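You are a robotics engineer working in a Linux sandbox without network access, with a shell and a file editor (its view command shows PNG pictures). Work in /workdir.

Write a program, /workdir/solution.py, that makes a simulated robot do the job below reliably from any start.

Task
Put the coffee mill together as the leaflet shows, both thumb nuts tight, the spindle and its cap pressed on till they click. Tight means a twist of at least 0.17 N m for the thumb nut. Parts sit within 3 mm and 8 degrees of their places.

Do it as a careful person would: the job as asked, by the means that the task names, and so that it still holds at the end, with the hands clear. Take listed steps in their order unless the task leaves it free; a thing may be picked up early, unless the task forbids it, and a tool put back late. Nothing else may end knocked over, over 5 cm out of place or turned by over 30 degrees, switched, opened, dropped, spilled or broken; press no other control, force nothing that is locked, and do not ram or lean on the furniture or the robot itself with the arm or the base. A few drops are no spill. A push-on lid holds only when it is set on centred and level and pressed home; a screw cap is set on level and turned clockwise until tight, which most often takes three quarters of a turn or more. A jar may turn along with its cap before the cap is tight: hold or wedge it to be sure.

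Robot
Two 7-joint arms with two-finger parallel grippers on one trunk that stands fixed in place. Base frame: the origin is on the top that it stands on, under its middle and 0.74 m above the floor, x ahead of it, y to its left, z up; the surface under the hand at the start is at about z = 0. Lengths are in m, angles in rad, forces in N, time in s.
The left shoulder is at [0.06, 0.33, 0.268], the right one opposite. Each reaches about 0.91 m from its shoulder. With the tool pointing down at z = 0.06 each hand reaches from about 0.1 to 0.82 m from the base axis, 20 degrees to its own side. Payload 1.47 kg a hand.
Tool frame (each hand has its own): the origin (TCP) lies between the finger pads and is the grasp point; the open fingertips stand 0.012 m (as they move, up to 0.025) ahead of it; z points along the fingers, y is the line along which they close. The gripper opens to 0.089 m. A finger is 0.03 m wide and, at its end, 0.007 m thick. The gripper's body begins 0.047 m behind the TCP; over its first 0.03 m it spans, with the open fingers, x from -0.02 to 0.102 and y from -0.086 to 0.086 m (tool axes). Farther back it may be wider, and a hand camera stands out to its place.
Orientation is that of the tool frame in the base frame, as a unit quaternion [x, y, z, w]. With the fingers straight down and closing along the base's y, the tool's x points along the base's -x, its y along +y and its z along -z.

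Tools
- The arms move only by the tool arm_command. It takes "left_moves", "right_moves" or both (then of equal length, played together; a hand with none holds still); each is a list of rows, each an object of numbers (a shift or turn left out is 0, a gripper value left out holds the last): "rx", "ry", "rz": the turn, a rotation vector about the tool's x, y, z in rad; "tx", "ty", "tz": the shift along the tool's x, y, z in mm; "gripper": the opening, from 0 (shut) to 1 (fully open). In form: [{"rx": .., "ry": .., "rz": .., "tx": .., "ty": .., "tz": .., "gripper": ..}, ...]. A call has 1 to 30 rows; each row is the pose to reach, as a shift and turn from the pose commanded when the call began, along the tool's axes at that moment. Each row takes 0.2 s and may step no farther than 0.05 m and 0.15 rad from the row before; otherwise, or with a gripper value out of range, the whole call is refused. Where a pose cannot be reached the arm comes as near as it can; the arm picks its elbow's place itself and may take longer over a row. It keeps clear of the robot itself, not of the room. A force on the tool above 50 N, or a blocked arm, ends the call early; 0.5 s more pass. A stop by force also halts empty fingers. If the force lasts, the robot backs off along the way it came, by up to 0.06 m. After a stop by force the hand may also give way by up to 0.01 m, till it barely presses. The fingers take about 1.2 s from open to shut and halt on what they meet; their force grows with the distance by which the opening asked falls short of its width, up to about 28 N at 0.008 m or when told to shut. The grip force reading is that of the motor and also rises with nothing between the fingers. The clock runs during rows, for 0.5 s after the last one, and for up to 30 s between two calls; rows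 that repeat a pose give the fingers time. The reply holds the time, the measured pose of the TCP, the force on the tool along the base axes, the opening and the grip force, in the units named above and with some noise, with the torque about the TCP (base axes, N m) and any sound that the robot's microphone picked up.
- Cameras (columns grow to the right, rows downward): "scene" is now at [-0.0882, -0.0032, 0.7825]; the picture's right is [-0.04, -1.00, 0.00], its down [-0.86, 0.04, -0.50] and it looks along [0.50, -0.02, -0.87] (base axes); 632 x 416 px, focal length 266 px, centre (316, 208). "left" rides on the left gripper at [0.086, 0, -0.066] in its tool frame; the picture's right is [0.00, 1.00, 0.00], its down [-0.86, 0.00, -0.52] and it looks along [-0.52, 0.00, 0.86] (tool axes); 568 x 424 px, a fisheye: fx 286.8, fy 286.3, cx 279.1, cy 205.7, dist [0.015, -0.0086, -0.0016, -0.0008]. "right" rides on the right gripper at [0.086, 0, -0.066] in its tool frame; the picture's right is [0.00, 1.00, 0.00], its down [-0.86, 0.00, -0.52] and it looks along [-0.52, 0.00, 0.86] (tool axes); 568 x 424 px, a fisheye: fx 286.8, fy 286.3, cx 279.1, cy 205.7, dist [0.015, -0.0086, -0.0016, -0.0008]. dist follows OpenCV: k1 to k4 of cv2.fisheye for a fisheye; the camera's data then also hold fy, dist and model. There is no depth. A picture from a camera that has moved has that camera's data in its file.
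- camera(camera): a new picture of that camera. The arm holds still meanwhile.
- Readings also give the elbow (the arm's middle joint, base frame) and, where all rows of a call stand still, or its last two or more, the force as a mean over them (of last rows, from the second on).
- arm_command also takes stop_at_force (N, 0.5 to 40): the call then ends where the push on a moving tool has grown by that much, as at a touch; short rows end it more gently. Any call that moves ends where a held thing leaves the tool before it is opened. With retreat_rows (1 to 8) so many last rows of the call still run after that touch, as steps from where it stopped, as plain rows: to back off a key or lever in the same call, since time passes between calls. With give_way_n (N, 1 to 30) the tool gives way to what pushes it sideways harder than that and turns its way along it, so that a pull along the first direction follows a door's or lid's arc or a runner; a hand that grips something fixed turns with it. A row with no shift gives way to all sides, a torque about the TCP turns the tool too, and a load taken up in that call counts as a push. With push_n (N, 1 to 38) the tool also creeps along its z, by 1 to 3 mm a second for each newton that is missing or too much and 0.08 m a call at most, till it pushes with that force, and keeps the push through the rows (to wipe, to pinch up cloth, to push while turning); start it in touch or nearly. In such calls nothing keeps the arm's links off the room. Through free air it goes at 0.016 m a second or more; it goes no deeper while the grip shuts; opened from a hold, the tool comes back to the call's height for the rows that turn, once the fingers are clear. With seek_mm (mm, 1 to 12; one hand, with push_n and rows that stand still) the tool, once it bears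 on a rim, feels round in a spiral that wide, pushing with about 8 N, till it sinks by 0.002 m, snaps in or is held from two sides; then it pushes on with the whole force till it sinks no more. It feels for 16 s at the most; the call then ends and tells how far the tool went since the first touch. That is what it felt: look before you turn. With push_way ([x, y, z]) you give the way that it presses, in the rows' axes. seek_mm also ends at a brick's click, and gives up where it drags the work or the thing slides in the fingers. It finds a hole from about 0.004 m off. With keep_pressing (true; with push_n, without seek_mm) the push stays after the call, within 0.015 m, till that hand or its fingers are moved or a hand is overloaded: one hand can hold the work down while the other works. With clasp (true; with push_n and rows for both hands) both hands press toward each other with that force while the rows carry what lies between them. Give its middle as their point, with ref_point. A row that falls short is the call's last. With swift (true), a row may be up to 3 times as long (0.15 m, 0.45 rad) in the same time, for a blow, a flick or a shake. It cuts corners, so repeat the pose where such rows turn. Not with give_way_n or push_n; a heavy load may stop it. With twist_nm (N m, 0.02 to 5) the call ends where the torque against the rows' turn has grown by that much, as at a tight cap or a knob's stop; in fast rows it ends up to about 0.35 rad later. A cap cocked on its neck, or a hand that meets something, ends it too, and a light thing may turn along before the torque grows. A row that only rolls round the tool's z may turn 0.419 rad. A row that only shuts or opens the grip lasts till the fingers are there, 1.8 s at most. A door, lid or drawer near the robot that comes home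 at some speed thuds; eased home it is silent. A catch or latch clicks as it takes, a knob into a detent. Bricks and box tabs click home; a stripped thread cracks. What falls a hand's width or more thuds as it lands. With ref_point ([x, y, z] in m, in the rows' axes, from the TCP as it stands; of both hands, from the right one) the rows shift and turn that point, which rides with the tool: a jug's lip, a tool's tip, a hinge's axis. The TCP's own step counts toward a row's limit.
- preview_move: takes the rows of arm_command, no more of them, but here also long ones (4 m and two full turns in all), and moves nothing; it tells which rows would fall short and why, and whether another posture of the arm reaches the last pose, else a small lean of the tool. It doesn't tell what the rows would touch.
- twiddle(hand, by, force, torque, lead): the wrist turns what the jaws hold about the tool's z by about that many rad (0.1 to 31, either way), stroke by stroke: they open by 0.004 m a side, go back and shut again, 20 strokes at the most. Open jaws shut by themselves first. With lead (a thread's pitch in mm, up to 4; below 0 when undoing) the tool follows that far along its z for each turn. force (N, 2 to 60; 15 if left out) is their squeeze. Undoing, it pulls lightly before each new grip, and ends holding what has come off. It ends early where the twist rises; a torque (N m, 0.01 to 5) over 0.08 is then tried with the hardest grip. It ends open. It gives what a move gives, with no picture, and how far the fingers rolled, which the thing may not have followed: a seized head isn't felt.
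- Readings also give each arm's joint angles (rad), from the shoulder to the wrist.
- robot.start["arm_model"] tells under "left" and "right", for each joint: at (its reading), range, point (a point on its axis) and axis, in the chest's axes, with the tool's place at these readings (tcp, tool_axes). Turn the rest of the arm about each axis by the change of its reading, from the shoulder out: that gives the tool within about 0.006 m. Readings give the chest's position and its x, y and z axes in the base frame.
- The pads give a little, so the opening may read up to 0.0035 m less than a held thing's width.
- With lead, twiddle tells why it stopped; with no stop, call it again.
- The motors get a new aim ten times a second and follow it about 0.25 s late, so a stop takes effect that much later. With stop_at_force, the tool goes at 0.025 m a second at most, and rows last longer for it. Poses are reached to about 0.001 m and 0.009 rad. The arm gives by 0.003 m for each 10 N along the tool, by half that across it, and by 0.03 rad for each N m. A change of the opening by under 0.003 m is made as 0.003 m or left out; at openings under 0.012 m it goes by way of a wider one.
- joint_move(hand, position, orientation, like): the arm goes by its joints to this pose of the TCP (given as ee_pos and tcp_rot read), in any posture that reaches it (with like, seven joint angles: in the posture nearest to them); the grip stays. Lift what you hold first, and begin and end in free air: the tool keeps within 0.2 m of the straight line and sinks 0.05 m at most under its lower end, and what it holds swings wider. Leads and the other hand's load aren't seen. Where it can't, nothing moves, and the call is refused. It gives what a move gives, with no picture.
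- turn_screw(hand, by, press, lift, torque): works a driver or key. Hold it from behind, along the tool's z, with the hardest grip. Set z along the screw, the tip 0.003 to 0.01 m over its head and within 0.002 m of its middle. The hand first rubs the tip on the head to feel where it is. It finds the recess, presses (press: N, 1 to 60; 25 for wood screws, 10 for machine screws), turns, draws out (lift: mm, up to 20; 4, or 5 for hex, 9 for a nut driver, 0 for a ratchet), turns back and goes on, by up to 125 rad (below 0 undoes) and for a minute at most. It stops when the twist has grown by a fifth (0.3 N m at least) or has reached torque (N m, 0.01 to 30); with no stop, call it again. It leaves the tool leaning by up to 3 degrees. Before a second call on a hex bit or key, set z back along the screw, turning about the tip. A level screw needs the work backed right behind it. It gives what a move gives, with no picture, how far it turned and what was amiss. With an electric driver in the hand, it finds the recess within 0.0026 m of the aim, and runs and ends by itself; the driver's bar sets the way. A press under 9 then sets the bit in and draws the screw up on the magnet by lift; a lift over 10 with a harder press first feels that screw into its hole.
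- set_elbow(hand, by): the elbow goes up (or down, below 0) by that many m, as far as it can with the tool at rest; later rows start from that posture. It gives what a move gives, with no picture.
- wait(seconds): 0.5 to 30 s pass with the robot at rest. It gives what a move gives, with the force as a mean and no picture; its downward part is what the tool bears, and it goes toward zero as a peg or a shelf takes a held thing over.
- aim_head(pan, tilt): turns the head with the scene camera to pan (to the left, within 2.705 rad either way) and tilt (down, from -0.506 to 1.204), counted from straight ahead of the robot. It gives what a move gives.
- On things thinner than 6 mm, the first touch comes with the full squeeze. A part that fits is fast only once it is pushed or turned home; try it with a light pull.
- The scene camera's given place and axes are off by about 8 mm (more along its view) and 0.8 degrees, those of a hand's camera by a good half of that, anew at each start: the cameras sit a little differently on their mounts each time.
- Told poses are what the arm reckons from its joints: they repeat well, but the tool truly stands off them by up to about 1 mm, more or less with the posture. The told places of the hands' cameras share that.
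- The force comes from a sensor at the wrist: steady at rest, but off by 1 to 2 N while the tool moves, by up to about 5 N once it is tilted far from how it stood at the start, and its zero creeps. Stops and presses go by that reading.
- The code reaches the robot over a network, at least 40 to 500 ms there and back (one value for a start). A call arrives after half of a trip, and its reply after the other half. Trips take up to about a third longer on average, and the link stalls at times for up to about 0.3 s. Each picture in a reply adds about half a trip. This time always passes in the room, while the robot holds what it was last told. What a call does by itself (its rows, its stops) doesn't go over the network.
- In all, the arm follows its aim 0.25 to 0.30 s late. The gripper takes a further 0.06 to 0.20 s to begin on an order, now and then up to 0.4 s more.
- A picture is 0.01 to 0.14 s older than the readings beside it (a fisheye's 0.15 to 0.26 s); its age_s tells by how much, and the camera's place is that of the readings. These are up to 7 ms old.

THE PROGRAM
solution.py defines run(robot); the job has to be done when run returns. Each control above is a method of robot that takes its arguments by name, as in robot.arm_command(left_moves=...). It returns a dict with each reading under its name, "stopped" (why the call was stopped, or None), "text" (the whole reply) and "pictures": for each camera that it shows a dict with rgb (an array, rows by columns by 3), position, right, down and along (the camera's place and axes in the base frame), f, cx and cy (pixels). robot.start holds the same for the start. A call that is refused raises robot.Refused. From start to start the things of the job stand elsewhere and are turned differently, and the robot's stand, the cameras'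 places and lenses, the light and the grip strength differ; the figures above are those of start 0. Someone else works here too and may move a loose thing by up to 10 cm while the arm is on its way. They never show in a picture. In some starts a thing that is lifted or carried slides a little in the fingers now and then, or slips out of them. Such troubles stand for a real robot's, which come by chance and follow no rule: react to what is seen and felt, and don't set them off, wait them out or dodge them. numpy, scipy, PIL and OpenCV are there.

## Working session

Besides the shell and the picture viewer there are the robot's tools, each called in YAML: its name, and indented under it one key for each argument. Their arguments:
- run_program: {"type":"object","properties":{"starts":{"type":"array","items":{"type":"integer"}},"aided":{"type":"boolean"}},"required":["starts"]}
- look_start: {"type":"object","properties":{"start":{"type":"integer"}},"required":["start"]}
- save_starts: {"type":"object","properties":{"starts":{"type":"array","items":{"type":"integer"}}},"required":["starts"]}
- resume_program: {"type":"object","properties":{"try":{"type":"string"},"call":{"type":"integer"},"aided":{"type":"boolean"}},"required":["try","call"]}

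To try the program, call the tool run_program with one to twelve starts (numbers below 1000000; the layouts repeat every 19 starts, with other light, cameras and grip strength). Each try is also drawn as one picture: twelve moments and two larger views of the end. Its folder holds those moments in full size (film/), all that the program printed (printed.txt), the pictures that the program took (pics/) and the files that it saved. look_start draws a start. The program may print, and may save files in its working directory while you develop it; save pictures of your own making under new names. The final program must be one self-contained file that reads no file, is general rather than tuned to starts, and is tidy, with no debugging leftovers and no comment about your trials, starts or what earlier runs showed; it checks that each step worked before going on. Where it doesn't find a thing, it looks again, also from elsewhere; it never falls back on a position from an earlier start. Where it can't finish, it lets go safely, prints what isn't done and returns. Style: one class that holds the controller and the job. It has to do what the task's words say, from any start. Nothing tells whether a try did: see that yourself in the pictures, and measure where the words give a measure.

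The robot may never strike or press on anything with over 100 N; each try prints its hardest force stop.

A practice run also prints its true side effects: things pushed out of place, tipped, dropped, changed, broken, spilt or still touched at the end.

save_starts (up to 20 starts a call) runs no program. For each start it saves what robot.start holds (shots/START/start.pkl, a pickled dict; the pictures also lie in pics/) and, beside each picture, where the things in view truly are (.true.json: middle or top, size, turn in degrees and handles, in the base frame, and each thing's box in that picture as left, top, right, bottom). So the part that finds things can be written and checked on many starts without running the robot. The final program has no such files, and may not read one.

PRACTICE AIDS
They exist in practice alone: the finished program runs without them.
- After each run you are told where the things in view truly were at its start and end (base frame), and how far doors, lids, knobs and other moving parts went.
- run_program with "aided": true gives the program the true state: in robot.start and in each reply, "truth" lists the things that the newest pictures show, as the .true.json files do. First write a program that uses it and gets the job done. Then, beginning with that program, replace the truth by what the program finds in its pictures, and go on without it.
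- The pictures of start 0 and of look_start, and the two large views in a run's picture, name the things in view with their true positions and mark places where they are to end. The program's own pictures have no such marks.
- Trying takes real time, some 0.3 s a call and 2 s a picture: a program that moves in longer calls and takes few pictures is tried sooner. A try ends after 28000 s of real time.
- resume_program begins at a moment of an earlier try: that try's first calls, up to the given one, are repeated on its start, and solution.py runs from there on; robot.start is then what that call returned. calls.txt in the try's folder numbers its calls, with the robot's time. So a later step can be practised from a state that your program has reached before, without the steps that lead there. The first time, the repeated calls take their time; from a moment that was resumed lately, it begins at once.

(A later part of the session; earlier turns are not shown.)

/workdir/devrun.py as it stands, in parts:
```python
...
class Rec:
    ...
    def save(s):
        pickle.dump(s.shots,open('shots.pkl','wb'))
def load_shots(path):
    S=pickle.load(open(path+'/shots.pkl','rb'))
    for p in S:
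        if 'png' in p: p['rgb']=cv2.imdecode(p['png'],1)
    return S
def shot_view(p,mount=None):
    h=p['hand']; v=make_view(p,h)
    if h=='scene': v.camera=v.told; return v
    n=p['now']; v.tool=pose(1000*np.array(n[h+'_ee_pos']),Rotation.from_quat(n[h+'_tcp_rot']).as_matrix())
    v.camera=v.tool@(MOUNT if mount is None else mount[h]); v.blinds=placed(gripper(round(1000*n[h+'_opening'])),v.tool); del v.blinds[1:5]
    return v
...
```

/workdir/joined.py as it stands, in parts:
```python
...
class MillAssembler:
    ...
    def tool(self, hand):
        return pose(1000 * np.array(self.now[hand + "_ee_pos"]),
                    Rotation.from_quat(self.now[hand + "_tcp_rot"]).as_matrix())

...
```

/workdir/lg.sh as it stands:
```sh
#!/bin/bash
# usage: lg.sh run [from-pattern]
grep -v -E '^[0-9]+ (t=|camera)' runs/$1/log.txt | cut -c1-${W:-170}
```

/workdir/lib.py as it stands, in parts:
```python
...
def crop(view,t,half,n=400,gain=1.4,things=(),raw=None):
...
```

run_program:
  starts: [49,43,45,52,53,55,56,58,59,65,69,70]
  aided: true

```text
start 49: the program ran to its end; ended at 1412 s after 569 calls; force stops 0; side effects: none; picture: runs/030_start49/film.png
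truly, at the start (base frame, m): coffee mill case middle [0.261, -0.125, 0.072], turned 92.0 degrees; grounds box middle [0.295, 0.024, 0.027], turned -138.0 degrees; cone burr middle [0.068, 0.097, 0.012], turned -74.0 degrees; ring burr middle [0.502, 0.215, 0.012], turned -113.0 degrees; burr spring middle [0.335, 0.15, 0.019], turned -90.0 degrees; thrust washer middle [0.26, 0.15, 0.018], turned -90.0 degrees; copper hopper middle [0.231, 0.272, 0.03], turned 123.0 degrees; bridge bar middle [0.41, -0.3, 0.02], turned -90.0 degrees; grind collar middle [0.507, -0.384, 0.009], turned 100.0 degrees; crank arm middle [0.423, -0.159, 0.013], turned -88.0 degrees; crank grip middle [0.37, -0.158, 0.018], turned 38.0 degrees; mill spindle middle [0.41, 0.065, 0.063], turned -90.0 degrees; thumb nut middle [0.163, -0.213, 0.007], turned -88.0 degrees; thumb nut middle [0.38, -0.419, 0.015], turned -117.0 degrees; spindle cap middle [0.325, -0.384, 0.016], turned -105.0 degrees; blue burr board middle [0.33, 0.145, 0.017], turned -90.0 degrees
truly, at the end (base frame, m): coffee mill case middle [0.261, -0.125, 0.072], turned 92.0 degrees; grounds box middle [0.279, -0.124, 0.031], turned 92.0 degrees; cone burr middle [0.261, -0.125, 0.084], turned 1.0 degrees; ring burr middle [0.261, -0.124, 0.072], turned -98.0 degrees; burr spring middle [0.261, -0.125, 0.107], turned 33.0 degrees; thrust washer middle [0.261, -0.125, 0.119], turned -166.0 degrees; copper hopper middle [0.261, -0.124, 0.097], turned -132.0 degrees; bridge bar middle [0.262, -0.125, 0.126], turned 92.0 degrees; grind collar middle [0.261, -0.125, 0.139], turned -79.0 degrees; crank arm middle [0.261, -0.088, 0.159], turned 90.0 degrees; crank grip middle [0.261, -0.048, 0.167], turned -101.0 degrees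; mill spindle middle [0.261, -0.125, 0.115], turned -133.0 degrees; thumb nut middle [0.262, -0.169, 0.137], turned -39.0 degrees; thumb nut middle [0.26, -0.081, 0.136], turned -6.0 degrees; spindle cap middle [0.261, -0.125, 0.169], turned -165.0 degrees
ended todo [] cpu 187 troubles 1 pokes 22 pops 0 thuds 0

start 43: the program ran to its end; ended at 2483 s after 1281 calls; force stops 0; side effects: none; picture: runs/030_start43/film.png
truly, at the start (base frame, m): coffee mill case middle [0.343, -0.089, 0.072], turned -174.0 degrees; grounds box middle [0.245, 0.085, 0.026], turned -87.0 degrees; cone burr middle [0.43, 0.104, 0.02], turned 19.0 degrees; ring burr middle [0.526, 0.328, 0.012], turned 107.0 degrees; burr spring middle [0.379, 0.126, 0.019], turned -54.0 degrees; thrust washer middle [0.293, 0.142, 0.018], turned -90.0 degrees; copper hopper middle [0.288, 0.278, 0.031], turned 109.0 degrees; bridge bar middle [0.46, -0.3, 0.02], turned -90.0 degrees; grind collar middle [0.663, -0.422, 0.009], turned -175.0 degrees; crank arm middle [0.41, -0.235, 0.021], turned 97.0 degrees; crank grip middle [0.183, -0.395, 0.018], turned -80.0 degrees; mill spindle middle [0.443, 0.056, 0.063], turned -90.0 degrees; thumb nut middle [0.197, -0.208, 0.007], turned -129.0 degrees; thumb nut middle [0.588, -0.371, 0.007], turned 70.0 degrees; spindle cap middle [0.336, -0.348, 0.016], turned -132.0 degrees; coffee mill leaflet middle [0.61, -0.093, 0.133], turned -89.0 degrees
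truly, at the end (base frame, m): coffee mill case middle [0.343, -0.089, 0.072], turned -174.0 degrees; grounds box middle [0.34, -0.069, 0.031], turned -175.0 degrees; cone burr middle [0.343, -0.089, 0.084], turned 69.0 degrees; ring burr middle [0.343, -0.089, 0.072], turned -158.0 degrees; burr spring middle [0.342, -0.089, 0.107], turned -33.0 degrees; thrust washer middle [0.299, 0.152, 0.019], turned -30.0 degrees; copper hopper middle [0.29, 0.28, 0.031], turned 110.0 degrees; bridge bar middle [0.46, -0.3, 0.02], turned -90.0 degrees; grind collar middle [0.663, -0.422, 0.009], turned -175.0 degrees; crank arm middle [0.41, -0.235, 0.021], turned 97.0 degrees; crank grip middle [0.183, -0.395, 0.018], turned -80.0 degrees; mill spindle middle [0.343, -0.089, 0.115], turned -97.0 degrees; thumb nut middle [0.197, -0.208, 0.007], turned -129.0 degrees; thumb nut middle [0.588, -0.371, 0.007], turned 70.0 degrees; spindle cap middle [0.336, -0.348, 0.016], turned -132.0 degrees
ended todo ['washer'] cpu 230 troubles 16 pokes 20 pops 0 thuds 0

start 45: the program ran to its end; ended at 1232 s after 528 calls; force stops 0; side effects: none; picture: runs/030_start45/film.png
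truly, at the start (base frame, m): coffee mill case middle [0.322, 0.065, 0.072], turned -68.0 degrees; grounds box middle [0.247, 0.417, 0.026], turned 76.0 degrees; cone burr middle [0.437, 0.398, 0.02], turned 22.0 degrees; ring burr middle [0.546, 0.309, 0.012], turned -80.0 degrees; burr spring middle [0.353, 0.323, 0.019], turned 0.0 degrees; thrust washer middle [0.289, 0.343, 0.018], turned -96.0 degrees; copper hopper middle [0.367, 0.443, 0.033], turned 75.0 degrees; bridge bar middle [0.46, -0.15, 0.02], turned -90.0 degrees; grind collar middle [0.322, -0.25, 0.017], turned -168.0 degrees; crank arm middle [0.508, -0.319, 0.017], turned -63.0 degrees; crank grip middle [0.196, -0.072, 0.018], turned 60.0 degrees; mill spindle middle [0.429, 0.243, 0.063], turned -96.0 degrees; thumb nut middle [0.469, -0.062, 0.01], turned 142.0 degrees; thumb nut middle [0.334, -0.395, 0.007], turned 142.0 degrees; spindle cap middle [0.35, -0.205, 0.016], turned -170.0 degrees; blue crank board middle [0.38, -0.195, 0.01], turned -90.0 degrees
truly, at the end (base frame, m): coffee mill case middle [0.322, 0.065, 0.072], turned -68.0 degrees; grounds box middle [0.303, 0.058, 0.031], turned -68.0 degrees; burr spring middle [0.321, 0.065, 0.107], turned -67.0 degrees; thrust washer middle [0.322, 0.065, 0.119], turned -160.0 degrees; copper hopper middle [0.323, 0.064, 0.097], turned 52.0 degrees; bridge bar middle [0.323, 0.065, 0.126], turned -68.0 degrees; grind collar middle [0.322, 0.065, 0.139], turned -145.0 degrees; crank arm middle [0.336, 0.031, 0.159], turned -68.0 degrees; crank grip middle [0.351, -0.006, 0.167], turned 82.0 degrees; thumb nut middle [0.338, 0.024, 0.136], turned -161.0 degrees; thumb nut middle [0.305, 0.106, 0.136], turned -17.0 degrees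; spindle cap middle [0.322, 0.065, 0.169], turned 18.0 degrees
ended todo [] cpu 127 troubles 0 pokes 25 pops 0 thuds 0

start 52: the program ran to its end; ended at 1734 s after 752 calls; force stops 0; side effects: none; picture: runs/030_start52/film.png
truly, at the start (base frame, m): coffee mill case middle [0.294, -0.012, 0.072], turned 162.0 degrees; grounds box middle [0.214, 0.343, 0.024], turned 177.0 degrees; cone burr middle [0.421, 0.414, 0.012], turned 116.0 degrees; ring burr middle [0.213, 0.119, 0.018], turned -67.0 degrees; burr spring middle [0.339, 0.226, 0.019], turned -95.0 degrees; thrust washer middle [0.264, 0.233, 0.018], turned -95.0 degrees; copper hopper middle [0.328, 0.423, 0.025], turned -101.0 degrees; bridge bar middle [0.46, -0.2, 0.02], turned -90.0 degrees; grind collar middle [0.475, -0.419, 0.009], turned 107.0 degrees; crank arm middle [0.54, -0.372, 0.013], turned -58.0 degrees; crank grip middle [0.442, -0.05, 0.018], turned 19.0 degrees; mill spindle middle [0.406, 0.134, 0.063], turned -95.0 degrees; thumb nut middle [0.136, -0.145, 0.007], turned 87.0 degrees; thumb nut middle [0.135, -0.253, 0.007], turned 86.0 degrees; spindle cap middle [0.346, -0.249, 0.016], turned -113.0 degrees; blue burr board middle [0.334, 0.221, 0.017], turned -95.0 degrees
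truly, at the end (base frame, m): coffee mill case middle [0.294, -0.012, 0.072], turned 162.0 degrees; cone burr middle [0.294, -0.013, 0.084], turned -70.0 degrees; ring burr middle [0.294, -0.013, 0.072], turned 80.0 degrees; burr spring middle [0.294, -0.013, 0.107], turned -33.0 degrees; thrust washer middle [0.294, -0.012, 0.119], turned -18.0 degrees; copper hopper middle [0.293, -0.013, 0.097], turned 61.0 degrees; bridge bar middle [0.294, -0.012, 0.126], turned -18.0 degrees; grind collar middle [0.294, -0.012, 0.139], turned 103.0 degrees; crank arm middle [0.259, 0.0, 0.159], turned 160.0 degrees; crank grip middle [0.222, 0.014, 0.167], turned 119.0 degrees; mill spindle middle [0.294, -0.012, 0.115], turned -96.0 degrees; thumb nut middle [0.336, -0.026, 0.136], turned 23.0 degrees; thumb nut middle [0.252, 0.001, 0.136], turned 28.0 degrees; spindle cap middle [0.294, -0.012, 0.169], turned -101.0 degrees
ended todo [] cpu 272 troubles 10 pokes 53 pops 0 thuds 1

start 53: the program ran to its end; ended at 1304 s after 473 calls; force stops 0; side effects: none; picture: runs/030_start53/film.png
truly, at the start (base frame, m): coffee mill case middle [0.178, 0.004, 0.072], turned -159.0 degrees; grounds box middle [0.507, 0.287, 0.019], turned 27.0 degrees; cone burr middle [0.304, 0.051, 0.012], turned 65.0 degrees; ring burr middle [0.191, 0.453, 0.012], turned 70.0 degrees; burr spring middle [0.273, 0.221, 0.019], turned -24.0 degrees; thrust washer middle [0.21, 0.25, 0.018], turned -90.0 degrees; copper hopper middle [0.154, 0.14, 0.03], turned 100.0 degrees; bridge bar middle [0.36, -0.2, 0.02], turned -90.0 degrees; grind collar middle [0.366, -0.111, 0.014], turned -94.0 degrees; crank arm middle [0.149, -0.139, 0.018], turned 41.0 degrees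; crank grip middle [0.357, -0.066, 0.018], turned 160.0 degrees; mill spindle middle [0.36, 0.165, 0.063], turned -90.0 degrees; thumb nut middle [0.425, -0.316, 0.007], turned 116.0 degrees; thumb nut middle [0.24, -0.417, 0.007], turned 149.0 degrees; spindle cap middle [0.245, -0.217, 0.016], turned -90.0 degrees; coffee mill leaflet middle [0.512, -0.021, 0.133], turned -93.0 degrees
truly, at the end (base frame, m): coffee mill case middle [0.178, 0.004, 0.072], turned -159.0 degrees; grounds box middle [0.443, -0.527, 0.019], turned 60.0 degrees; cone burr middle [0.304, 0.051, 0.012], turned 65.0 degrees; burr spring middle [0.273, 0.221, 0.019], turned -24.0 degrees; thrust washer middle [0.21, 0.25, 0.018], turned -90.0 degrees; copper hopper middle [0.108, 0.16, 0.025], turned 101.0 degrees; bridge bar middle [0.36, -0.2, 0.02], turned -90.0 degrees; grind collar middle [0.366, -0.111, 0.014], turned -94.0 degrees; crank arm middle [0.149, -0.139, 0.018], turned 41.0 degrees; crank grip middle [0.357, -0.066, 0.018], turned 160.0 degrees; mill spindle middle [0.36, 0.165, 0.063], turned -90.0 degrees; thumb nut middle [0.425, -0.316, 0.007], turned 116.0 degrees; thumb nut middle [0.24, -0.417, 0.007], turned 149.0 degrees; spindle cap middle [0.245, -0.217, 0.016], turned -90.0 degrees
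ended todo ['drawer'] cpu 552 troubles 6 pokes 0 pops 0 thuds 0

start 55: the program ran to its end; ended at 1831 s after 680 calls; force stops 0; side effects: none; picture: runs/030_start55/film.png
truly, at the start (base frame, m): coffee mill case middle [0.344, 0.034, 0.072], turned -85.0 degrees; grounds box middle [0.387, 0.161, 0.026], turned -84.0 degrees; cone burr middle [0.312, 0.373, 0.02], turned 102.0 degrees; ring burr middle [0.459, 0.425, 0.019], turned -133.0 degrees; burr spring middle [0.356, 0.28, 0.019], turned -64.0 degrees; thrust washer middle [0.31, 0.3, 0.018], turned -90.0 degrees; copper hopper middle [0.184, 0.19, 0.025], turned -83.0 degrees; bridge bar middle [0.46, -0.15, 0.02], turned -90.0 degrees; grind collar middle [0.218, -0.106, 0.009], turned 44.0 degrees; crank arm middle [0.462, -0.029, 0.017], turned 61.0 degrees; crank grip middle [0.26, -0.061, 0.012], turned -36.0 degrees; mill spindle middle [0.46, 0.215, 0.063], turned -90.0 degrees; thumb nut middle [0.229, -0.369, 0.007], turned -64.0 degrees; thumb nut middle [0.152, -0.086, 0.007], turned 50.0 degrees; spindle cap middle [0.398, -0.24, 0.016], turned 11.0 degrees; blue burr board middle [0.38, 0.295, 0.017], turned -90.0 degrees
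truly, at the end (base frame, m): coffee mill case middle [0.344, 0.034, 0.072], turned -85.0 degrees; grounds box middle [0.324, 0.031, 0.031], turned -85.0 degrees; cone burr middle [0.345, 0.034, 0.084], turned -88.0 degrees; ring burr middle [0.344, 0.034, 0.072], turned 104.0 degrees; copper hopper middle [0.345, 0.034, 0.097], turned 58.0 degrees; bridge bar middle [0.344, 0.033, 0.126], turned 95.0 degrees; grind collar middle [0.344, 0.033, 0.139], turned 50.0 degrees; crank arm middle [0.349, -0.003, 0.159], turned -83.0 degrees; crank grip middle [0.353, -0.041, 0.167], turned 109.0 degrees; mill spindle middle [0.344, 0.034, 0.115], turned 140.0 degrees; thumb nut middle [0.348, -0.01, 0.136], turned -69.0 degrees; thumb nut middle [0.34, 0.078, 0.136], turned -104.0 degrees; spindle cap middle [0.344, 0.034, 0.169], turned 77.0 degrees
ended todo [] cpu 287 troubles 5 pokes 19 pops 0 thuds 1

start 56: the program ran to its end; ended at 1316 s after 535 calls; force stops 0; side effects: none; picture: runs/030_start56/film.png
truly, at the start (base frame, m): coffee mill case middle [0.31, 0.032, 0.072], turned 176.0 degrees; grounds box middle [0.16, 0.165, 0.019], turned -76.0 degrees; cone burr middle [0.438, 0.374, 0.02], turned 47.0 degrees; ring burr middle [0.582, 0.324, 0.012], turned 132.0 degrees; burr spring middle [0.348, 0.318, 0.019], turned -19.0 degrees; thrust washer middle [0.31, 0.3, 0.018], turned -90.0 degrees; copper hopper middle [0.552, 0.467, 0.025], turned 47.0 degrees; bridge bar middle [0.451, -0.143, 0.02], turned -89.0 degrees; grind collar middle [0.176, -0.343, 0.009], turned 147.0 degrees; crank arm middle [0.333, -0.14, 0.021], turned -93.0 degrees; crank grip middle [0.138, -0.224, 0.018], turned 137.0 degrees; mill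 spindle middle [0.46, 0.215, 0.063], turned -90.0 degrees; thumb nut middle [0.406, -0.357, 0.007], turned 91.0 degrees; thumb nut middle [0.549, -0.358, 0.007], turned 144.0 degrees; spindle cap middle [0.374, -0.15, 0.016], turned 84.0 degrees; blue burr board middle [0.38, 0.295, 0.017], turned -90.0 degrees
truly, at the end (base frame, m): coffee mill case middle [0.31, 0.032, 0.072], turned 176.0 degrees; grounds box middle [0.311, 0.052, 0.031], turned 176.0 degrees; cone burr middle [0.31, 0.031, 0.084], turned 178.0 degrees; ring burr middle [0.31, 0.032, 0.072], turned 173.0 degrees; burr spring middle [0.309, 0.032, 0.107], turned -41.0 degrees; thrust washer middle [0.31, 0.031, 0.119], turned -19.0 degrees; copper hopper middle [0.309, 0.031, 0.097], turned -47.0 degrees; bridge bar middle [0.31, 0.031, 0.126], turned -4.0 degrees; grind collar middle [0.31, 0.032, 0.138], turned 155.0 degrees; crank arm middle [0.273, 0.035, 0.159], turned 174.0 degrees; crank grip middle [0.234, 0.039, 0.167], turned 117.0 degrees; mill spindle middle [0.31, 0.032, 0.115], turned -124.0 degrees; thumb nut middle [0.354, 0.029, 0.136], turned 66.0 degrees; thumb nut middle [0.266, 0.035, 0.136], turned -168.0 degrees; spindle cap middle [0.31, 0.032, 0.169], turned 109.0 degrees
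ended todo [] cpu 162 troubles 1 pokes 32 pops 0 thuds 0

start 58: the program ran to its end; ended at 1261 s after 519 calls; force stops 0; side effects: none; picture: runs/030_start58/film.png
truly, at the start (base frame, m): coffee mill case middle [0.266, 0.098, 0.072], turned -90.0 degrees; grounds box middle [0.3, 0.28, 0.027], turned 103.0 degrees; cone burr middle [0.541, 0.343, 0.012], turned -91.0 degrees; ring burr middle [0.285, 0.483, 0.02], turned -110.0 degrees; burr spring middle [0.296, 0.39, 0.019], turned -77.0 degrees; thrust washer middle [0.222, 0.374, 0.018], turned -77.0 degrees; copper hopper middle [0.163, 0.503, 0.03], turned 118.0 degrees; bridge bar middle [0.41, -0.1, 0.02], turned -90.0 degrees; grind collar middle [0.093, -0.075, 0.009], turned -59.0 degrees; crank arm middle [0.195, -0.038, 0.018], turned -179.0 degrees; crank grip middle [0.171, -0.263, 0.018], turned 172.0 degrees; mill spindle middle [0.387, 0.323, 0.063], turned -77.0 degrees; thumb nut middle [0.276, -0.193, 0.015], turned -32.0 degrees; thumb nut middle [0.48, -0.2, 0.007], turned -158.0 degrees; spindle cap middle [0.345, -0.173, 0.016], turned -80.0 degrees; coffee mill leaflet middle [0.558, 0.067, 0.133], turned -89.0 degrees
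truly, at the end (base frame, m): coffee mill case middle [0.266, 0.098, 0.072], turned -90.0 degrees; grounds box middle [0.246, 0.099, 0.031], turned -90.0 degrees; burr spring middle [0.266, 0.099, 0.107], turned -134.0 degrees; copper hopper middle [0.267, 0.097, 0.097], turned 32.0 degrees; bridge bar middle [0.266, 0.099, 0.126], turned 90.0 degrees; grind collar middle [0.266, 0.098, 0.139], turned -148.0 degrees; crank arm middle [0.266, 0.061, 0.159], turned -91.0 degrees; crank grip middle [0.265, 0.022, 0.167], turned 169.0 degrees; thumb nut middle [0.266, 0.142, 0.136], turned -158.0 degrees; thumb nut middle [0.266, 0.054, 0.136], turned 7.0 degrees; spindle cap middle [0.266, 0.098, 0.169], turned 130.0 degrees
ended todo [] cpu 226 troubles 0 pokes 25 pops 0 thuds 0

start 59: the program ran to its end; ended at 1312 s after 580 calls; force stops 0; side effects: none; picture: runs/030_start59/film.png
truly, at the start (base frame, m): coffee mill case middle [0.295, -0.052, 0.072], turned -69.0 degrees; grounds box middle [0.132, 0.072, 0.019], turned 21.0 degrees; cone burr middle [0.544, 0.219, 0.012], turned 83.0 degrees; ring burr middle [0.474, 0.382, 0.012], turned 140.0 degrees; burr spring middle [0.357, 0.185, 0.019], turned -180.0 degrees; thrust washer middle [0.31, 0.2, 0.018], turned -90.0 degrees; copper hopper middle [0.458, 0.023, 0.025], turned -103.0 degrees; bridge bar middle [0.46, -0.25, 0.02], turned -90.0 degrees; grind collar middle [0.533, -0.463, 0.009], turned -119.0 degrees; crank arm middle [0.322, -0.297, 0.026], turned 86.0 degrees; crank grip middle [0.481, -0.49, 0.018], turned 50.0 degrees; mill spindle middle [0.46, 0.115, 0.063], turned -90.0 degrees; thumb nut middle [0.343, -0.483, 0.007], turned -110.0 degrees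; thumb nut middle [0.445, -0.338, 0.015], turned 95.0 degrees; spindle cap middle [0.39, -0.295, 0.016], turned -90.0 degrees; small water glass middle [0.245, -0.76, 0.043], turned -90.0 degrees
truly, at the end (base frame, m): coffee mill case middle [0.295, -0.052, 0.072], turned -69.0 degrees; grounds box middle [0.276, -0.059, 0.031], turned -68.0 degrees; cone burr middle [0.295, -0.052, 0.084], turned -31.0 degrees; ring burr middle [0.294, -0.052, 0.072], turned -18.0 degrees; burr spring middle [0.295, -0.052, 0.107], turned 21.0 degrees; thrust washer middle [0.295, -0.052, 0.119], turned 80.0 degrees; copper hopper middle [0.295, -0.051, 0.097], turned 8.0 degrees; bridge bar middle [0.295, -0.052, 0.126], turned -69.0 degrees; grind collar middle [0.295, -0.052, 0.138], turned -158.0 degrees; crank arm middle [0.309, -0.086, 0.159], turned -68.0 degrees; crank grip middle [0.323, -0.123, 0.167], turned -153.0 degrees; mill spindle middle [0.295, -0.052, 0.115], turned -133.0 degrees; thumb nut middle [0.311, -0.093, 0.136], turned 72.0 degrees; thumb nut middle [0.279, -0.011, 0.136], turned 168.0 degrees; spindle cap middle [0.295, -0.052, 0.169], turned -120.0 degrees
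ended todo [] cpu 149 troubles 3 pokes 24 pops 0 thuds 0

start 65: the program ran to its end; ended at 1366 s after 507 calls; force stops 0; side effects: none; picture: runs/030_start65/film.png
truly, at the start (base frame, m): coffee mill case middle [0.185, 0.068, 0.072], turned 115.0 degrees; grounds box middle [0.029, 0.186, 0.019], turned -147.0 degrees; cone burr middle [0.463, 0.384, 0.012], turned -121.0 degrees; ring burr middle [0.274, 0.396, 0.02], turned 134.0 degrees; burr spring middle [0.317, 0.291, 0.019], turned 59.0 degrees; thrust washer middle [0.21, 0.3, 0.018], turned -90.0 degrees; copper hopper middle [0.176, 0.416, 0.03], turned 105.0 degrees; bridge bar middle [0.36, -0.15, 0.02], turned -90.0 degrees; grind collar middle [0.265, -0.062, 0.014], turned -41.0 degrees; crank arm middle [0.139, -0.163, 0.013], turned 82.0 degrees; crank grip middle [0.239, -0.392, 0.018], turned 127.0 degrees; mill spindle middle [0.36, 0.215, 0.063], turned -90.0 degrees; thumb nut middle [0.254, -0.301, 0.015], turned -139.0 degrees; thumb nut middle [0.206, -0.151, 0.015], turned 32.0 degrees; spindle cap middle [0.247, -0.197, 0.016], turned -112.0 degrees; coffee mill leaflet middle [0.516, 0.032, 0.133], turned -89.0 degrees
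truly, at the end (base frame, m): coffee mill case middle [0.185, 0.068, 0.072], turned 115.0 degrees; grounds box middle [0.204, 0.076, 0.031], turned 115.0 degrees; cone burr middle [0.185, 0.068, 0.084], turned 158.0 degrees; ring burr middle [0.185, 0.067, 0.072], turned 145.0 degrees; copper hopper middle [0.186, 0.067, 0.097], turned 56.0 degrees; bridge bar middle [0.185, 0.068, 0.126], turned -65.0 degrees; grind collar middle [0.185, 0.068, 0.139], turned -68.0 degrees; crank arm middle [0.168, 0.101, 0.159], turned 117.0 degrees; crank grip middle [0.151, 0.136, 0.167], turned 20.0 degrees; thumb nut middle [0.167, 0.108, 0.136], turned 53.0 degrees; thumb nut middle [0.203, 0.028, 0.136], turned 82.0 degrees; spindle cap middle [0.185, 0.068, 0.169], turned 60.0 degrees
ended todo [] cpu 182 troubles 1 pokes 24 pops 0 thuds 0

start 69: the program ran to its end; ended at 1335 s after 540 calls; force stops 0; side effects: none; picture: runs/030_start69/film.png
truly, at the start (base frame, m): coffee mill case middle [0.22, 0.1, 0.072], turned -90.0 degrees; grounds box middle [0.243, 0.226, 0.027], turned -73.0 degrees; cone burr middle [0.272, 0.417, 0.02], turned 88.0 degrees; ring burr middle [0.375, 0.527, 0.012], turned 91.0 degrees; burr spring middle [0.247, 0.3, 0.019], turned 138.0 degrees; thrust washer middle [0.21, 0.35, 0.018], turned -90.0 degrees; copper hopper middle [-0.003, 0.219, 0.025], turned 115.0 degrees; bridge bar middle [0.36, -0.1, 0.02], turned -90.0 degrees; grind collar middle [0.19, -0.001, 0.009], turned 64.0 degrees; crank arm middle [0.206, -0.249, 0.021], turned 167.0 degrees; crank grip middle [0.235, -0.337, 0.018], turned 52.0 degrees; mill spindle middle [0.36, 0.265, 0.063], turned -90.0 degrees; thumb nut middle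 [0.106, -0.217, 0.007], turned 145.0 degrees; thumb nut middle [0.449, -0.182, 0.007], turned 158.0 degrees; spindle cap middle [0.247, -0.193, 0.016], turned 161.0 degrees; coffee mill leaflet middle [0.514, 0.089, 0.133], turned -89.0 degrees
truly, at the end (base frame, m): coffee mill case middle [0.22, 0.1, 0.072], turned -90.0 degrees; grounds box middle [0.201, 0.1, 0.031], turned -90.0 degrees; cone burr middle [0.221, 0.1, 0.084], turned 58.0 degrees; ring burr middle [0.22, 0.099, 0.072], turned 16.0 degrees; copper hopper middle [0.22, 0.099, 0.097], turned 145.0 degrees; bridge bar middle [0.221, 0.1, 0.126], turned -90.0 degrees; grind collar middle [0.22, 0.1, 0.139], turned -116.0 degrees; crank arm middle [0.22, 0.063, 0.159], turned -89.0 degrees; crank grip middle [0.221, 0.024, 0.167], turned 128.0 degrees; thumb nut middle [0.22, 0.144, 0.136], turned 71.0 degrees; thumb nut middle [0.22, 0.056, 0.136], turned -29.0 degrees; spindle cap middle [0.22, 0.1, 0.169], turned -78.0 degrees
ended todo [] cpu 187 troubles 0 pokes 28 pops 0 thuds 0

start 70: the program ran to its end; ended at 1280 s after 492 calls; force stops 0; side effects: none; picture: runs/030_start70/film.png
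truly, at the start (base frame, m): coffee mill case middle [0.316, -0.064, 0.072], turned 6.0 degrees; grounds box middle [0.289, 0.109, 0.027], turned 122.0 degrees; cone burr middle [0.441, 0.102, 0.02], turned -91.0 degrees; ring burr middle [0.437, 0.231, 0.02], turned 73.0 degrees; burr spring middle [0.389, 0.189, 0.019], turned -166.0 degrees; thrust washer middle [0.282, 0.204, 0.018], turned -84.0 degrees; copper hopper middle [0.479, 0.316, 0.029], turned 4.0 degrees; bridge bar middle [0.46, -0.25, 0.02], turned -90.0 degrees; grind collar middle [0.301, -0.488, 0.009], turned 37.0 degrees; crank arm middle [0.21, -0.343, 0.013], turned 136.0 degrees; crank grip middle [0.285, -0.207, 0.026], turned -162.0 degrees; mill spindle middle [0.44, 0.135, 0.063], turned -84.0 degrees; thumb nut middle [0.612, -0.357, 0.007], turned 11.0 degrees; thumb nut middle [0.111, -0.186, 0.007], turned 122.0 degrees; spindle cap middle [0.402, -0.345, 0.016], turned 4.0 degrees; coffee mill leaflet middle [0.617, -0.068, 0.133], turned -89.0 degrees
truly, at the end (base frame, m): coffee mill case middle [0.316, -0.064, 0.072], turned 6.0 degrees; grounds box middle [0.318, -0.084, 0.031], turned 6.0 degrees; cone burr middle [0.316, -0.063, 0.084], turned -56.0 degrees; ring burr middle [0.315, -0.064, 0.072], turned -177.0 degrees; burr spring middle [0.316, -0.064, 0.107], turned 154.0 degrees; thrust washer middle [0.316, -0.064, 0.119], turned 9.0 degrees; copper hopper middle [0.315, -0.065, 0.097], turned -161.0 degrees; bridge bar middle [0.317, -0.063, 0.126], turned 6.0 degrees; grind collar middle [0.316, -0.064, 0.139], turned -30.0 degrees; crank arm middle [0.353, -0.059, 0.159], turned 7.0 degrees; crank grip middle [0.392, -0.054, 0.167], turned -126.0 degrees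; mill spindle middle [0.316, -0.064, 0.115], turned 20.0 degrees; thumb nut middle [0.36, -0.059, 0.136], turned -133.0 degrees; thumb nut middle [0.272, -0.068, 0.136], turned 166.0 degrees; spindle cap middle [0.316, -0.064, 0.169], turned -126.0 degrees
ended todo [] cpu 129 troubles 0 pokes 21 pops 0 thuds 0
```

```bash
cd /workdir; ./lg.sh 030_start43 | sed -n '/checkpoint washer/,$p' | head -50; grep Trouble runs/030_start43/log.txt | cut -c1-140
```

```text
--- checkpoint washer after call 200 t 412.9
  plan washer | washer washer left 0 1.8 1.2
  located washer [-0.54 -0.51 -0.  ] 0.93 1.16
  grasp off [-0.2  -0.54 -0.27] opening 23.5 23.6
    TRUE hold washer [-0.02  0.59 -0.2 ] tilt 1 0.3 
    TRUE hold washer [ 0.16  0.44 -5.5 ] tilt 0 0.3 SLID
  case [ 0.05 -0.27  0.01] 0.54
  in hand [ 0.71 -0.08 -0.21 -0.05  0.  ] [ -0.45   0.31   2.11 -17.81  -0.  ] 0.41 -0.22
    TRUE hold washer [ 1.28  0.29 -3.71] tilt 18 0.0 SLID
  case [-0.08  0.48 -0.01] 0.57
  in hand [ 0.12  0.07 -0.03 -0.03 -0.  ] [-2.57 -0.28  1.31 18.79  0.  ] 0.34 0.31
  poke [0. 0.] [-0.75  0.86] 48.2 [-0.38 -0.61  1.1 ] False
  poke [-1.07  0.6 ] [-0.28  0.08] 47.8 [-0.53 -1.01  1.  ] False
  poke [-0.42 -0.09] [-0.02 -0.02] 47.6 [-0.49 -1.1   0.7 ] False
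  poke [-0.07 -0.15] [ 0.6  -0.18] 47.5 [-0.72 -1.32  0.7 ] False
  poke [-1.07 -0.15] [-1.47 -0.68] 47.5 [-0.34 -0.7   0.9 ] False
  poke [-0.67  0.85] [-0.38  1.02] 48.2 [-0.38 -0.61  0.8 ] False
  poke [-0.27 -1.35] [-0.48 -1.66] 45.5 [-0.59 -0.16  0.9 ] False
  poke [-0.27 -2.15] [ 0.06 -2.84] 46.0 [-0.68 -0.2   0.8 ] False
  poke [-0.27 -2.35] [-0.29 -2.56] 45.6 [-0.6  -0.38  0.9 ] False
  poke [-0.67 -2.55] [-0.59 -2.37] 45.6 [-0.5  -0.34  1.2 ] False
  poke [-0.87 -2.95] [-1.33 -2.92] 45.7 [-0.78 -0.46  1.1 ] False
  poke [-0.67 -3.15] [ 0.22 -3.43] 46.0 [-0.64 -0.29  1.  ] False
  poke [-0.67 -3.15] [-0.64 -3.71] 45.9 [-0.86 -0.28  0.6 ] False
  poke [-0.87 -2.95] [-1.1  -2.71] 45.7 [-0.55 -0.47  1.2 ] False
  poke [-0.67 -2.95] [-0.89 -3.16] 46.0 [-0.69 -0.42  1.1 ] False
  poke [-0.07 -2.75] [ 0.16 -2.58] 45.8 [-0.65 -0.51  1.1 ] False
Trouble at 492 s, with the washer: the washer would not go on.
    TRUE hold washer [ 1.07  0.21 -6.62] tilt 19 0.1 SLID
  case [-0.3   0.    0.02] 0.58
  in hand [-1.19  0.16  1.1   0.87 -0.  ] [-4.7  -0.29  2.57 21.97 -0.  ] 0.35 0.03
  inspected [('washer', -0.22, 10), ('washer', 0.37, 0), ('washer', 0.51, 0), ('washer', 0.51, 28)]
    TRUE washer [0.298, 0.147, 0.018] tilt 53 | believed []
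  known [('hopper', 0.73, 11), ('grip', 0.72, 0), ('collar', 0.68, 0), ('washer', np.float64(0.62), 0)] missing []
  inspected [('washer', np.float64(0.27), 0), ('washer', np.float64(0.18), 0), ('washer', np.float64(0.28), 0), ('washer', np.float64(0.27), 33)]
    TRUE washer [0.298, 0.147, 0.018] tilt 53 | believed []
  known [('hopper', 0.73, 11), ('grip', 0.72, 0), ('collar', 0.68, 0)] missing ['washer']
  known [('hopper', 0.73, 11), ('grip', 0.72, 0), ('collar', 0.68, 0)] missing ['washer']
  known [('hopper', 0.73, 11), ('grip', 0.72, 0), ('collar', 0.68, 0)] missing ['washer']
Trouble at 679 s, with the washer: the washer was not found.
  known [('hopper', 0.73, 11), ('grip', 0.72, 0), ('collar', 0.68, 0)] missing []
  inspected [('washer', 0.5, 0), ('washer', 0.35, 0), ('washer', 0.37, 22), ('washer', 0.49, 27)]
    TRUE washer [0.298, 0.147, 0.018] tilt 53 | believed []
  known [('hopper', 0.73, 11), ('grip', 0.72, 0), ('collar', 0.68, 0), ('washer', np.float64(0.62), 0)] missing []
  inspected [('washer', np.float64(0.22), 0), ('washer', np.float64(0.22), 0), ('washer', np.float64(0.22), 17), ('washer', np.float64(0.26), 28)]
    TRUE washer [0.298, 0.147, 0.018] tilt 53 | believed []
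  known [('hopper', 0.73, 11), ('grip', 0.72, 0), ('collar', 0.68, 0)] missing ['washer']
  known [('hopper', 0.73, 11), ('grip', 0.72, 0), ('collar', 0.68, 0)] missing ['washer']
  known [('hopper', 0.73, 11), ('grip', 0.72, 0), ('collar', 0.68, 0)] missing ['washer']
Trouble at 860 s, with the washer: the washer was not found.
Trouble at 492 s, with the washer: the washer would not go on.
Trouble at 679 s, with the washer: the washer was not found.
Trouble at 860 s, with the washer: the washer was not found.
Trouble at 911 s, with the washer: the fingers did not close on the washer.
Trouble at 1058 s, with the washer: the washer was not found.
Trouble at 1188 s, with the washer: the washer was not found.
Trouble at 1317 s, with the washer: the washer was not found.
Trouble at 1446 s, with the washer: the washer was not found.
Trouble at 1574 s, with the washer: the washer was not found.
Trouble at 1703 s, with the washer: the washer was not found.
Trouble at 1832 s, with the washer: the washer was not found.
Trouble at 1960 s, with the washer: the washer was not found.
Trouble at 2089 s, with the washer: the washer was not found.
Trouble at 2218 s, with the washer: the washer was not found.
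Trouble at 2346 s, with the washer: the washer was not found.
Trouble at 2477 s, with the washer: the washer was not found.
```

```bash
cd /workdir && ./lg.sh 030_start53 | head -70
```

```text
  room table [ 15.46 -13.72   0.54] [224.79  -4.86]
  room leaflet [ 6.53 -2.76 -0.12] [417.22 -16.41]
  room table [-0.64  0.1  -0.23] [224.15  -4.75]
  room leaflet [-0.24  0.05  0.03] [416.98 -16.35]
  opening -0.38 2.8 12.26
  opening -0.06 5.1 12.09
  known [('collar', 1.01, 21), ('crank', 0.87, 7), ('hopper', 0.86, 11)] missing []
--- checkpoint drawer after call 72 t 138.9
  inspected [('hopper', 0.83, 10), ('hopper', 0.54, 3), ('hopper', 0.83, 10)]
    TRUE hopper [0.154, 0.14, 0.03] tilt 11 | believed [[152.5, 139.8, 30.1]]
  plan drawer | hopper None right 0 31.770833333333332 1.0
  located hopper [0.   0.02 0.02] 0.06 0.83
Trouble at 209 s, with the drawer: the hopper is no longer where it was.
  plan drawer | drawer drawer left 0 26.083333333333336 2.2
  located drawer [-0.58 -1.46 -0.  ] 0.9 0.87
  grasp off [-0.42  0.77 -0.14] opening 56.3 56.3
    TRUE hold drawer [0.75 0.61 0.01] tilt 0 0.1 
    TRUE hold drawer [-0.1  -0.26 -0.53] tilt 1 1.5 
  case [ 0.77 -0.04 -0.1 ] 0.6
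  in hand [-0.6  -0.67 -0.28  0.05 -0.  ] [-3.23 -0.03 -1.74  4.8   0.  ] -0.14 -0.15
Trouble at 250 s, with the drawer: the drawer does not come down to its ledge.
  inspected [('drawer', 0.87, 0), ('drawer', 0.87, 0), ('drawer', 0.87, 0)]
    TRUE drawer [0.465, 0.436, 0.019] tilt 0 | believed [[464.1, 434.6, 19.0]]
  plan drawer | drawer drawer left 0 26.083333333333336 2.2
  located drawer [ 0.31  0.32 -0.  ] 0.89 0.87
  grasp off [-0.46 -0.06 -0.24] opening 56.3 56.3
    TRUE hold drawer [-1.13 -0.01 -0.02] tilt 0 0.1 
    TRUE hold drawer [-1.23  0.97 -0.05] tilt 1 1.5 
  case [-0.74 -1.1   0.29] 0.47
  in hand [ 0.36  0.4  -0.47 -0.25  0.  ] [ 0.98  0.52 -0.9  -0.54 -0.  ] 0.01 0.02
Trouble at 324 s, with the drawer: the drawer does not come down to its ledge.
  inspected [('drawer', 0.85, 0), ('drawer', 0.85, 0), ('drawer', 0.85, 0)]
    TRUE drawer [0.465, 0.435, 0.019] tilt 0 | believed [[464.3, 434.2, 19.0]]
  plan drawer | drawer None left 0 22.0 0.5
  located drawer [ 0.31  0.1  -0.  ] 0.81 0.85
  grasp off [-0.42 -0.15 -0.34] opening 56.3 56.3
    TRUE hold drawer [ 0.79 -0.88  0.04] tilt 0 0.4 
  inspected [('drawer', 0.9, 0), ('drawer', 0.9, 0), ('drawer', 0.9, 0)]
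    TRUE drawer [0.485, 0.295, 0.019] tilt 0 | believed [[483.8, 294.3, 19.0]]
  plan drawer | drawer None right -14 22.0 1.8
Trouble at 462 s, with the drawer: no way for the arm.
  plan drawer | drawer None right 9 26.083333333333336 2.0
  located drawer [ 0.41  0.98 -0.  ] 0.89 0.9
  grasp off [-0.31  0.05 -0.06] opening 56.3 56.3
    TRUE hold drawer [-0.83  0.04  0.19] tilt 0 0.2 
Trouble at 496 s, with the drawer: no way for the arm.
  inspected [('drawer', 0.83, 0), ('drawer', 0.83, 0), ('drawer', 0.83, 0)]
    TRUE drawer [0.343, -0.486, 0.019] tilt 0 | believed [[342.1, -485.2, 19.0]]
  plan drawer | drawer drawer right 0 26.083333333333336 0.9
  located drawer [ 0.11 -0.39 -0.  ] 0.9 0.83
  grasp off [ 0.02  0.33 -0.34] opening 56.3 56.3
    TRUE hold drawer [-0.   -0.52 -0.06] tilt 0 0.3 
    TRUE hold drawer [ 0.14 -0.7  -0.51] tilt 1 1.4 
  case [ 1.01  1.79 -0.29] 0.55
  in hand [-0.6  -0.35  0.02 -0.07 -0.  ] [-0.63 -0.36  0.01 -0.06 -0.  ] 0.0 -0.0
Trouble at 567 s, with the drawer: the drawer does not come down to its ledge.
  inspected [('drawer', 0.84, 0), ('drawer', 0.84, 0), ('drawer', 0.84, 0)]
    TRUE drawer [0.343, -0.486, 0.019] tilt 0 | believed [[342.9, -485.1, 19.0]]
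  plan drawer | drawer None right 0 22.0 0.5
  located drawer [-0.4  -0.15 -0.  ] 0.86 0.84
  grasp off [ 0.02 -0.01 -0.04] opening 56.3 56.3
    TRUE hold drawer [ 0.28 -0.12 -0.04] tilt 0 0.4 
  inspected [('drawer', 0.86, 0), ('drawer', 0.86, 0), ('drawer', 0.86, 0)]
    TRUE drawer [0.482, -0.525, 0.019] tilt 0 | believed [[482.0, -525.0, 19.0]]
  plan drawer | drawer None right 0 22.0 0.4
  located drawer [-0.18 -0.16 -0.  ] 0.9 0.86
  grasp off [0.38 0.83 0.76] opening 56.3 56.3
    TRUE hold drawer [ 0.2  -0.95  0.02] tilt 0 0.2 
  inspected [('drawer', 0.92, 0), ('drawer', 0.92, 0), ('drawer', 0.92, 0)]
    TRUE drawer [0.543, -0.346, 0.019] tilt 0 | believed [[543.1, -345.0, 19.0]]
```

```bash
cd /workdir && sed -n '/checkpoint washer/,$p' runs/030_start43/log.txt | head -24 | cut -c1-220; python - <<'E'
from tidy import *
S=load_shots('runs/030_start43'); ims=[]
I=[i for i,p in enumerate(S) if p['tag']=='washer'][:8]
for i in I:
    p=S[i]; c=p['ctx']; v=shot_view(p,c['mount']); H=c['held'][p['hand']]
    t=[1000*np.array(t['centre']) for t in p['truth'] if NAMES.get(t['name'])=='washer']
    ims.append(crop(v,t[0] if t else v.tool[:3,3],30,400,1.3,[(SHAPES['washer'],v.tool@H.hold)] if H else []))
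save('v/a.png',ims,4); print(I)
E
```

```text
--- checkpoint washer after call 200 t 412.9
  plan washer | washer washer left 0 1.8 1.2
201 t=415.2 arm_command left {'rows': 1, 'last': {'gripper': 0.43}} p [342.9, -88.4, 211.1] F [0.3, 0.3, 0.3] M [-0.05, 0.05, 0.02] o 38.3 g 0.1 
202 t=417.2 joint_move left {} p [293.8, 142.3, 180.1] F [0.4, 0.1, 0.2] M [-0.01, 0.06, 0.01] o 38.3 g 0.0 
203 t=418.6 arm_command left {'rows': 3, 'last': {'tx': -0.47, 'ty': -0.02, 'tz': 87.07, 'rz': 0.01}} p [292.6, 141.7, 93.0] F [0.3, 0.2, 0.1] M [-0.02, 0.05, 0.02] o 38.3 g 0.0 
205 camera left shot 41
  located washer [-0.54 -0.51 -0.  ] 0.93 1.16
206 t=421.2 arm_command left {'rows': 1, 'last': {'tx': 0.45, 'ty': -0.17, 'tz': 24.97, 'rz': -0.01}} p [294.0, 141.8, 68.1] F [0.5, 0.1, 0.3] M [-0.01, 0.09, 0.01] o 38.3 g 0.0 
207 t=423.4 arm_command left {'stop_at_force': 6, 'rows': 7, 'last': {'tx': -0.58, 'ty': -0.89, 'tz': 30.07}} p [292.5, 142.3, 38.2] F [0.5, 0.2, 0.2] M [-0.04, 0.07, 0.01] o 38.3 g 0.0 
208 t=425.0 arm_command left {'rows': 1, 'last': {'gripper': 0.0}} p [292.4, 142.4, 38.3] F [0.5, 0.2, 0.4] M [-0.04, 0.08, 0.02] o 23.5 g 23.5 
  grasp off [-0.2  -0.54 -0.27] opening 23.5 23.6
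210 camera left shot 42
    TRUE hold washer [-0.02  0.59 -0.2 ] tilt 1 0.3 
211 t=428.1 arm_command left {'rows': 4, 'last': {'tx': -0.13, 'ty': 0.31, 'tz': -55.0}} p [292.7, 142.1, 92.8] F [0.6, 0.2, 0.0] M [-0.03, 0.09, 0.01] o 22.7 g 24.0 
212 t=429.8 arm_command left {'rows': 3, 'last': {'tx': -0.2, 'ty': 0.48, 'tz': -87.2}} p [292.3, 142.0, 180.2] F [0.3, 0.1, 0.3] M [-0.01, 0.05, 0.0] o 22.7 g 24.1 
213 t=431.8 joint_move left {} p [341.7, -89.4, 210.6] F [0.6, 0.0, 0.1] M [0.0, 0.09, 0.01] o 22.4 g 24.0 
215 camera left shot 43
    TRUE hold washer [ 0.16  0.44 -5.5 ] tilt 0 0.3 SLID
  case [ 0.05 -0.27  0.01] 0.54
  in hand [ 0.71 -0.08 -0.21 -0.05  0.  ] [ -0.45   0.31   2.11 -17.81  -0.  ] 0.41 -0.22
216 t=434.7 arm_command left {'rows': 1, 'last': {'tx': 0.01, 'ty': -0.04, 'tz': -9.0}} p [342.6, -88.2, 220.1] F [0.5, 0.0, 0.0] M [0.0, 0.09, 0.01] o 22.4 g 24.0 
217 t=436.2 joint_move left {} p [348.7, -91.3, 220.0] F [0.7, 0.0, 0.0] M [0.01, 0.1, 0.05] o 22.4 g 24.1 
218 t=437.2 arm_command left {'rows': 1, 'last': {'tx': 3.52, 'ty': 0.38, 'tz': 11.85}} p [347.7, -91.9, 208.3] F [0.7, 0.1, 0.3] M [-0.01, 0.09, 0.04] o 22.4 g 24.2 
220 camera left shot 44
[41, 42, 43, 44, 45, 46, 47, 48]
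```

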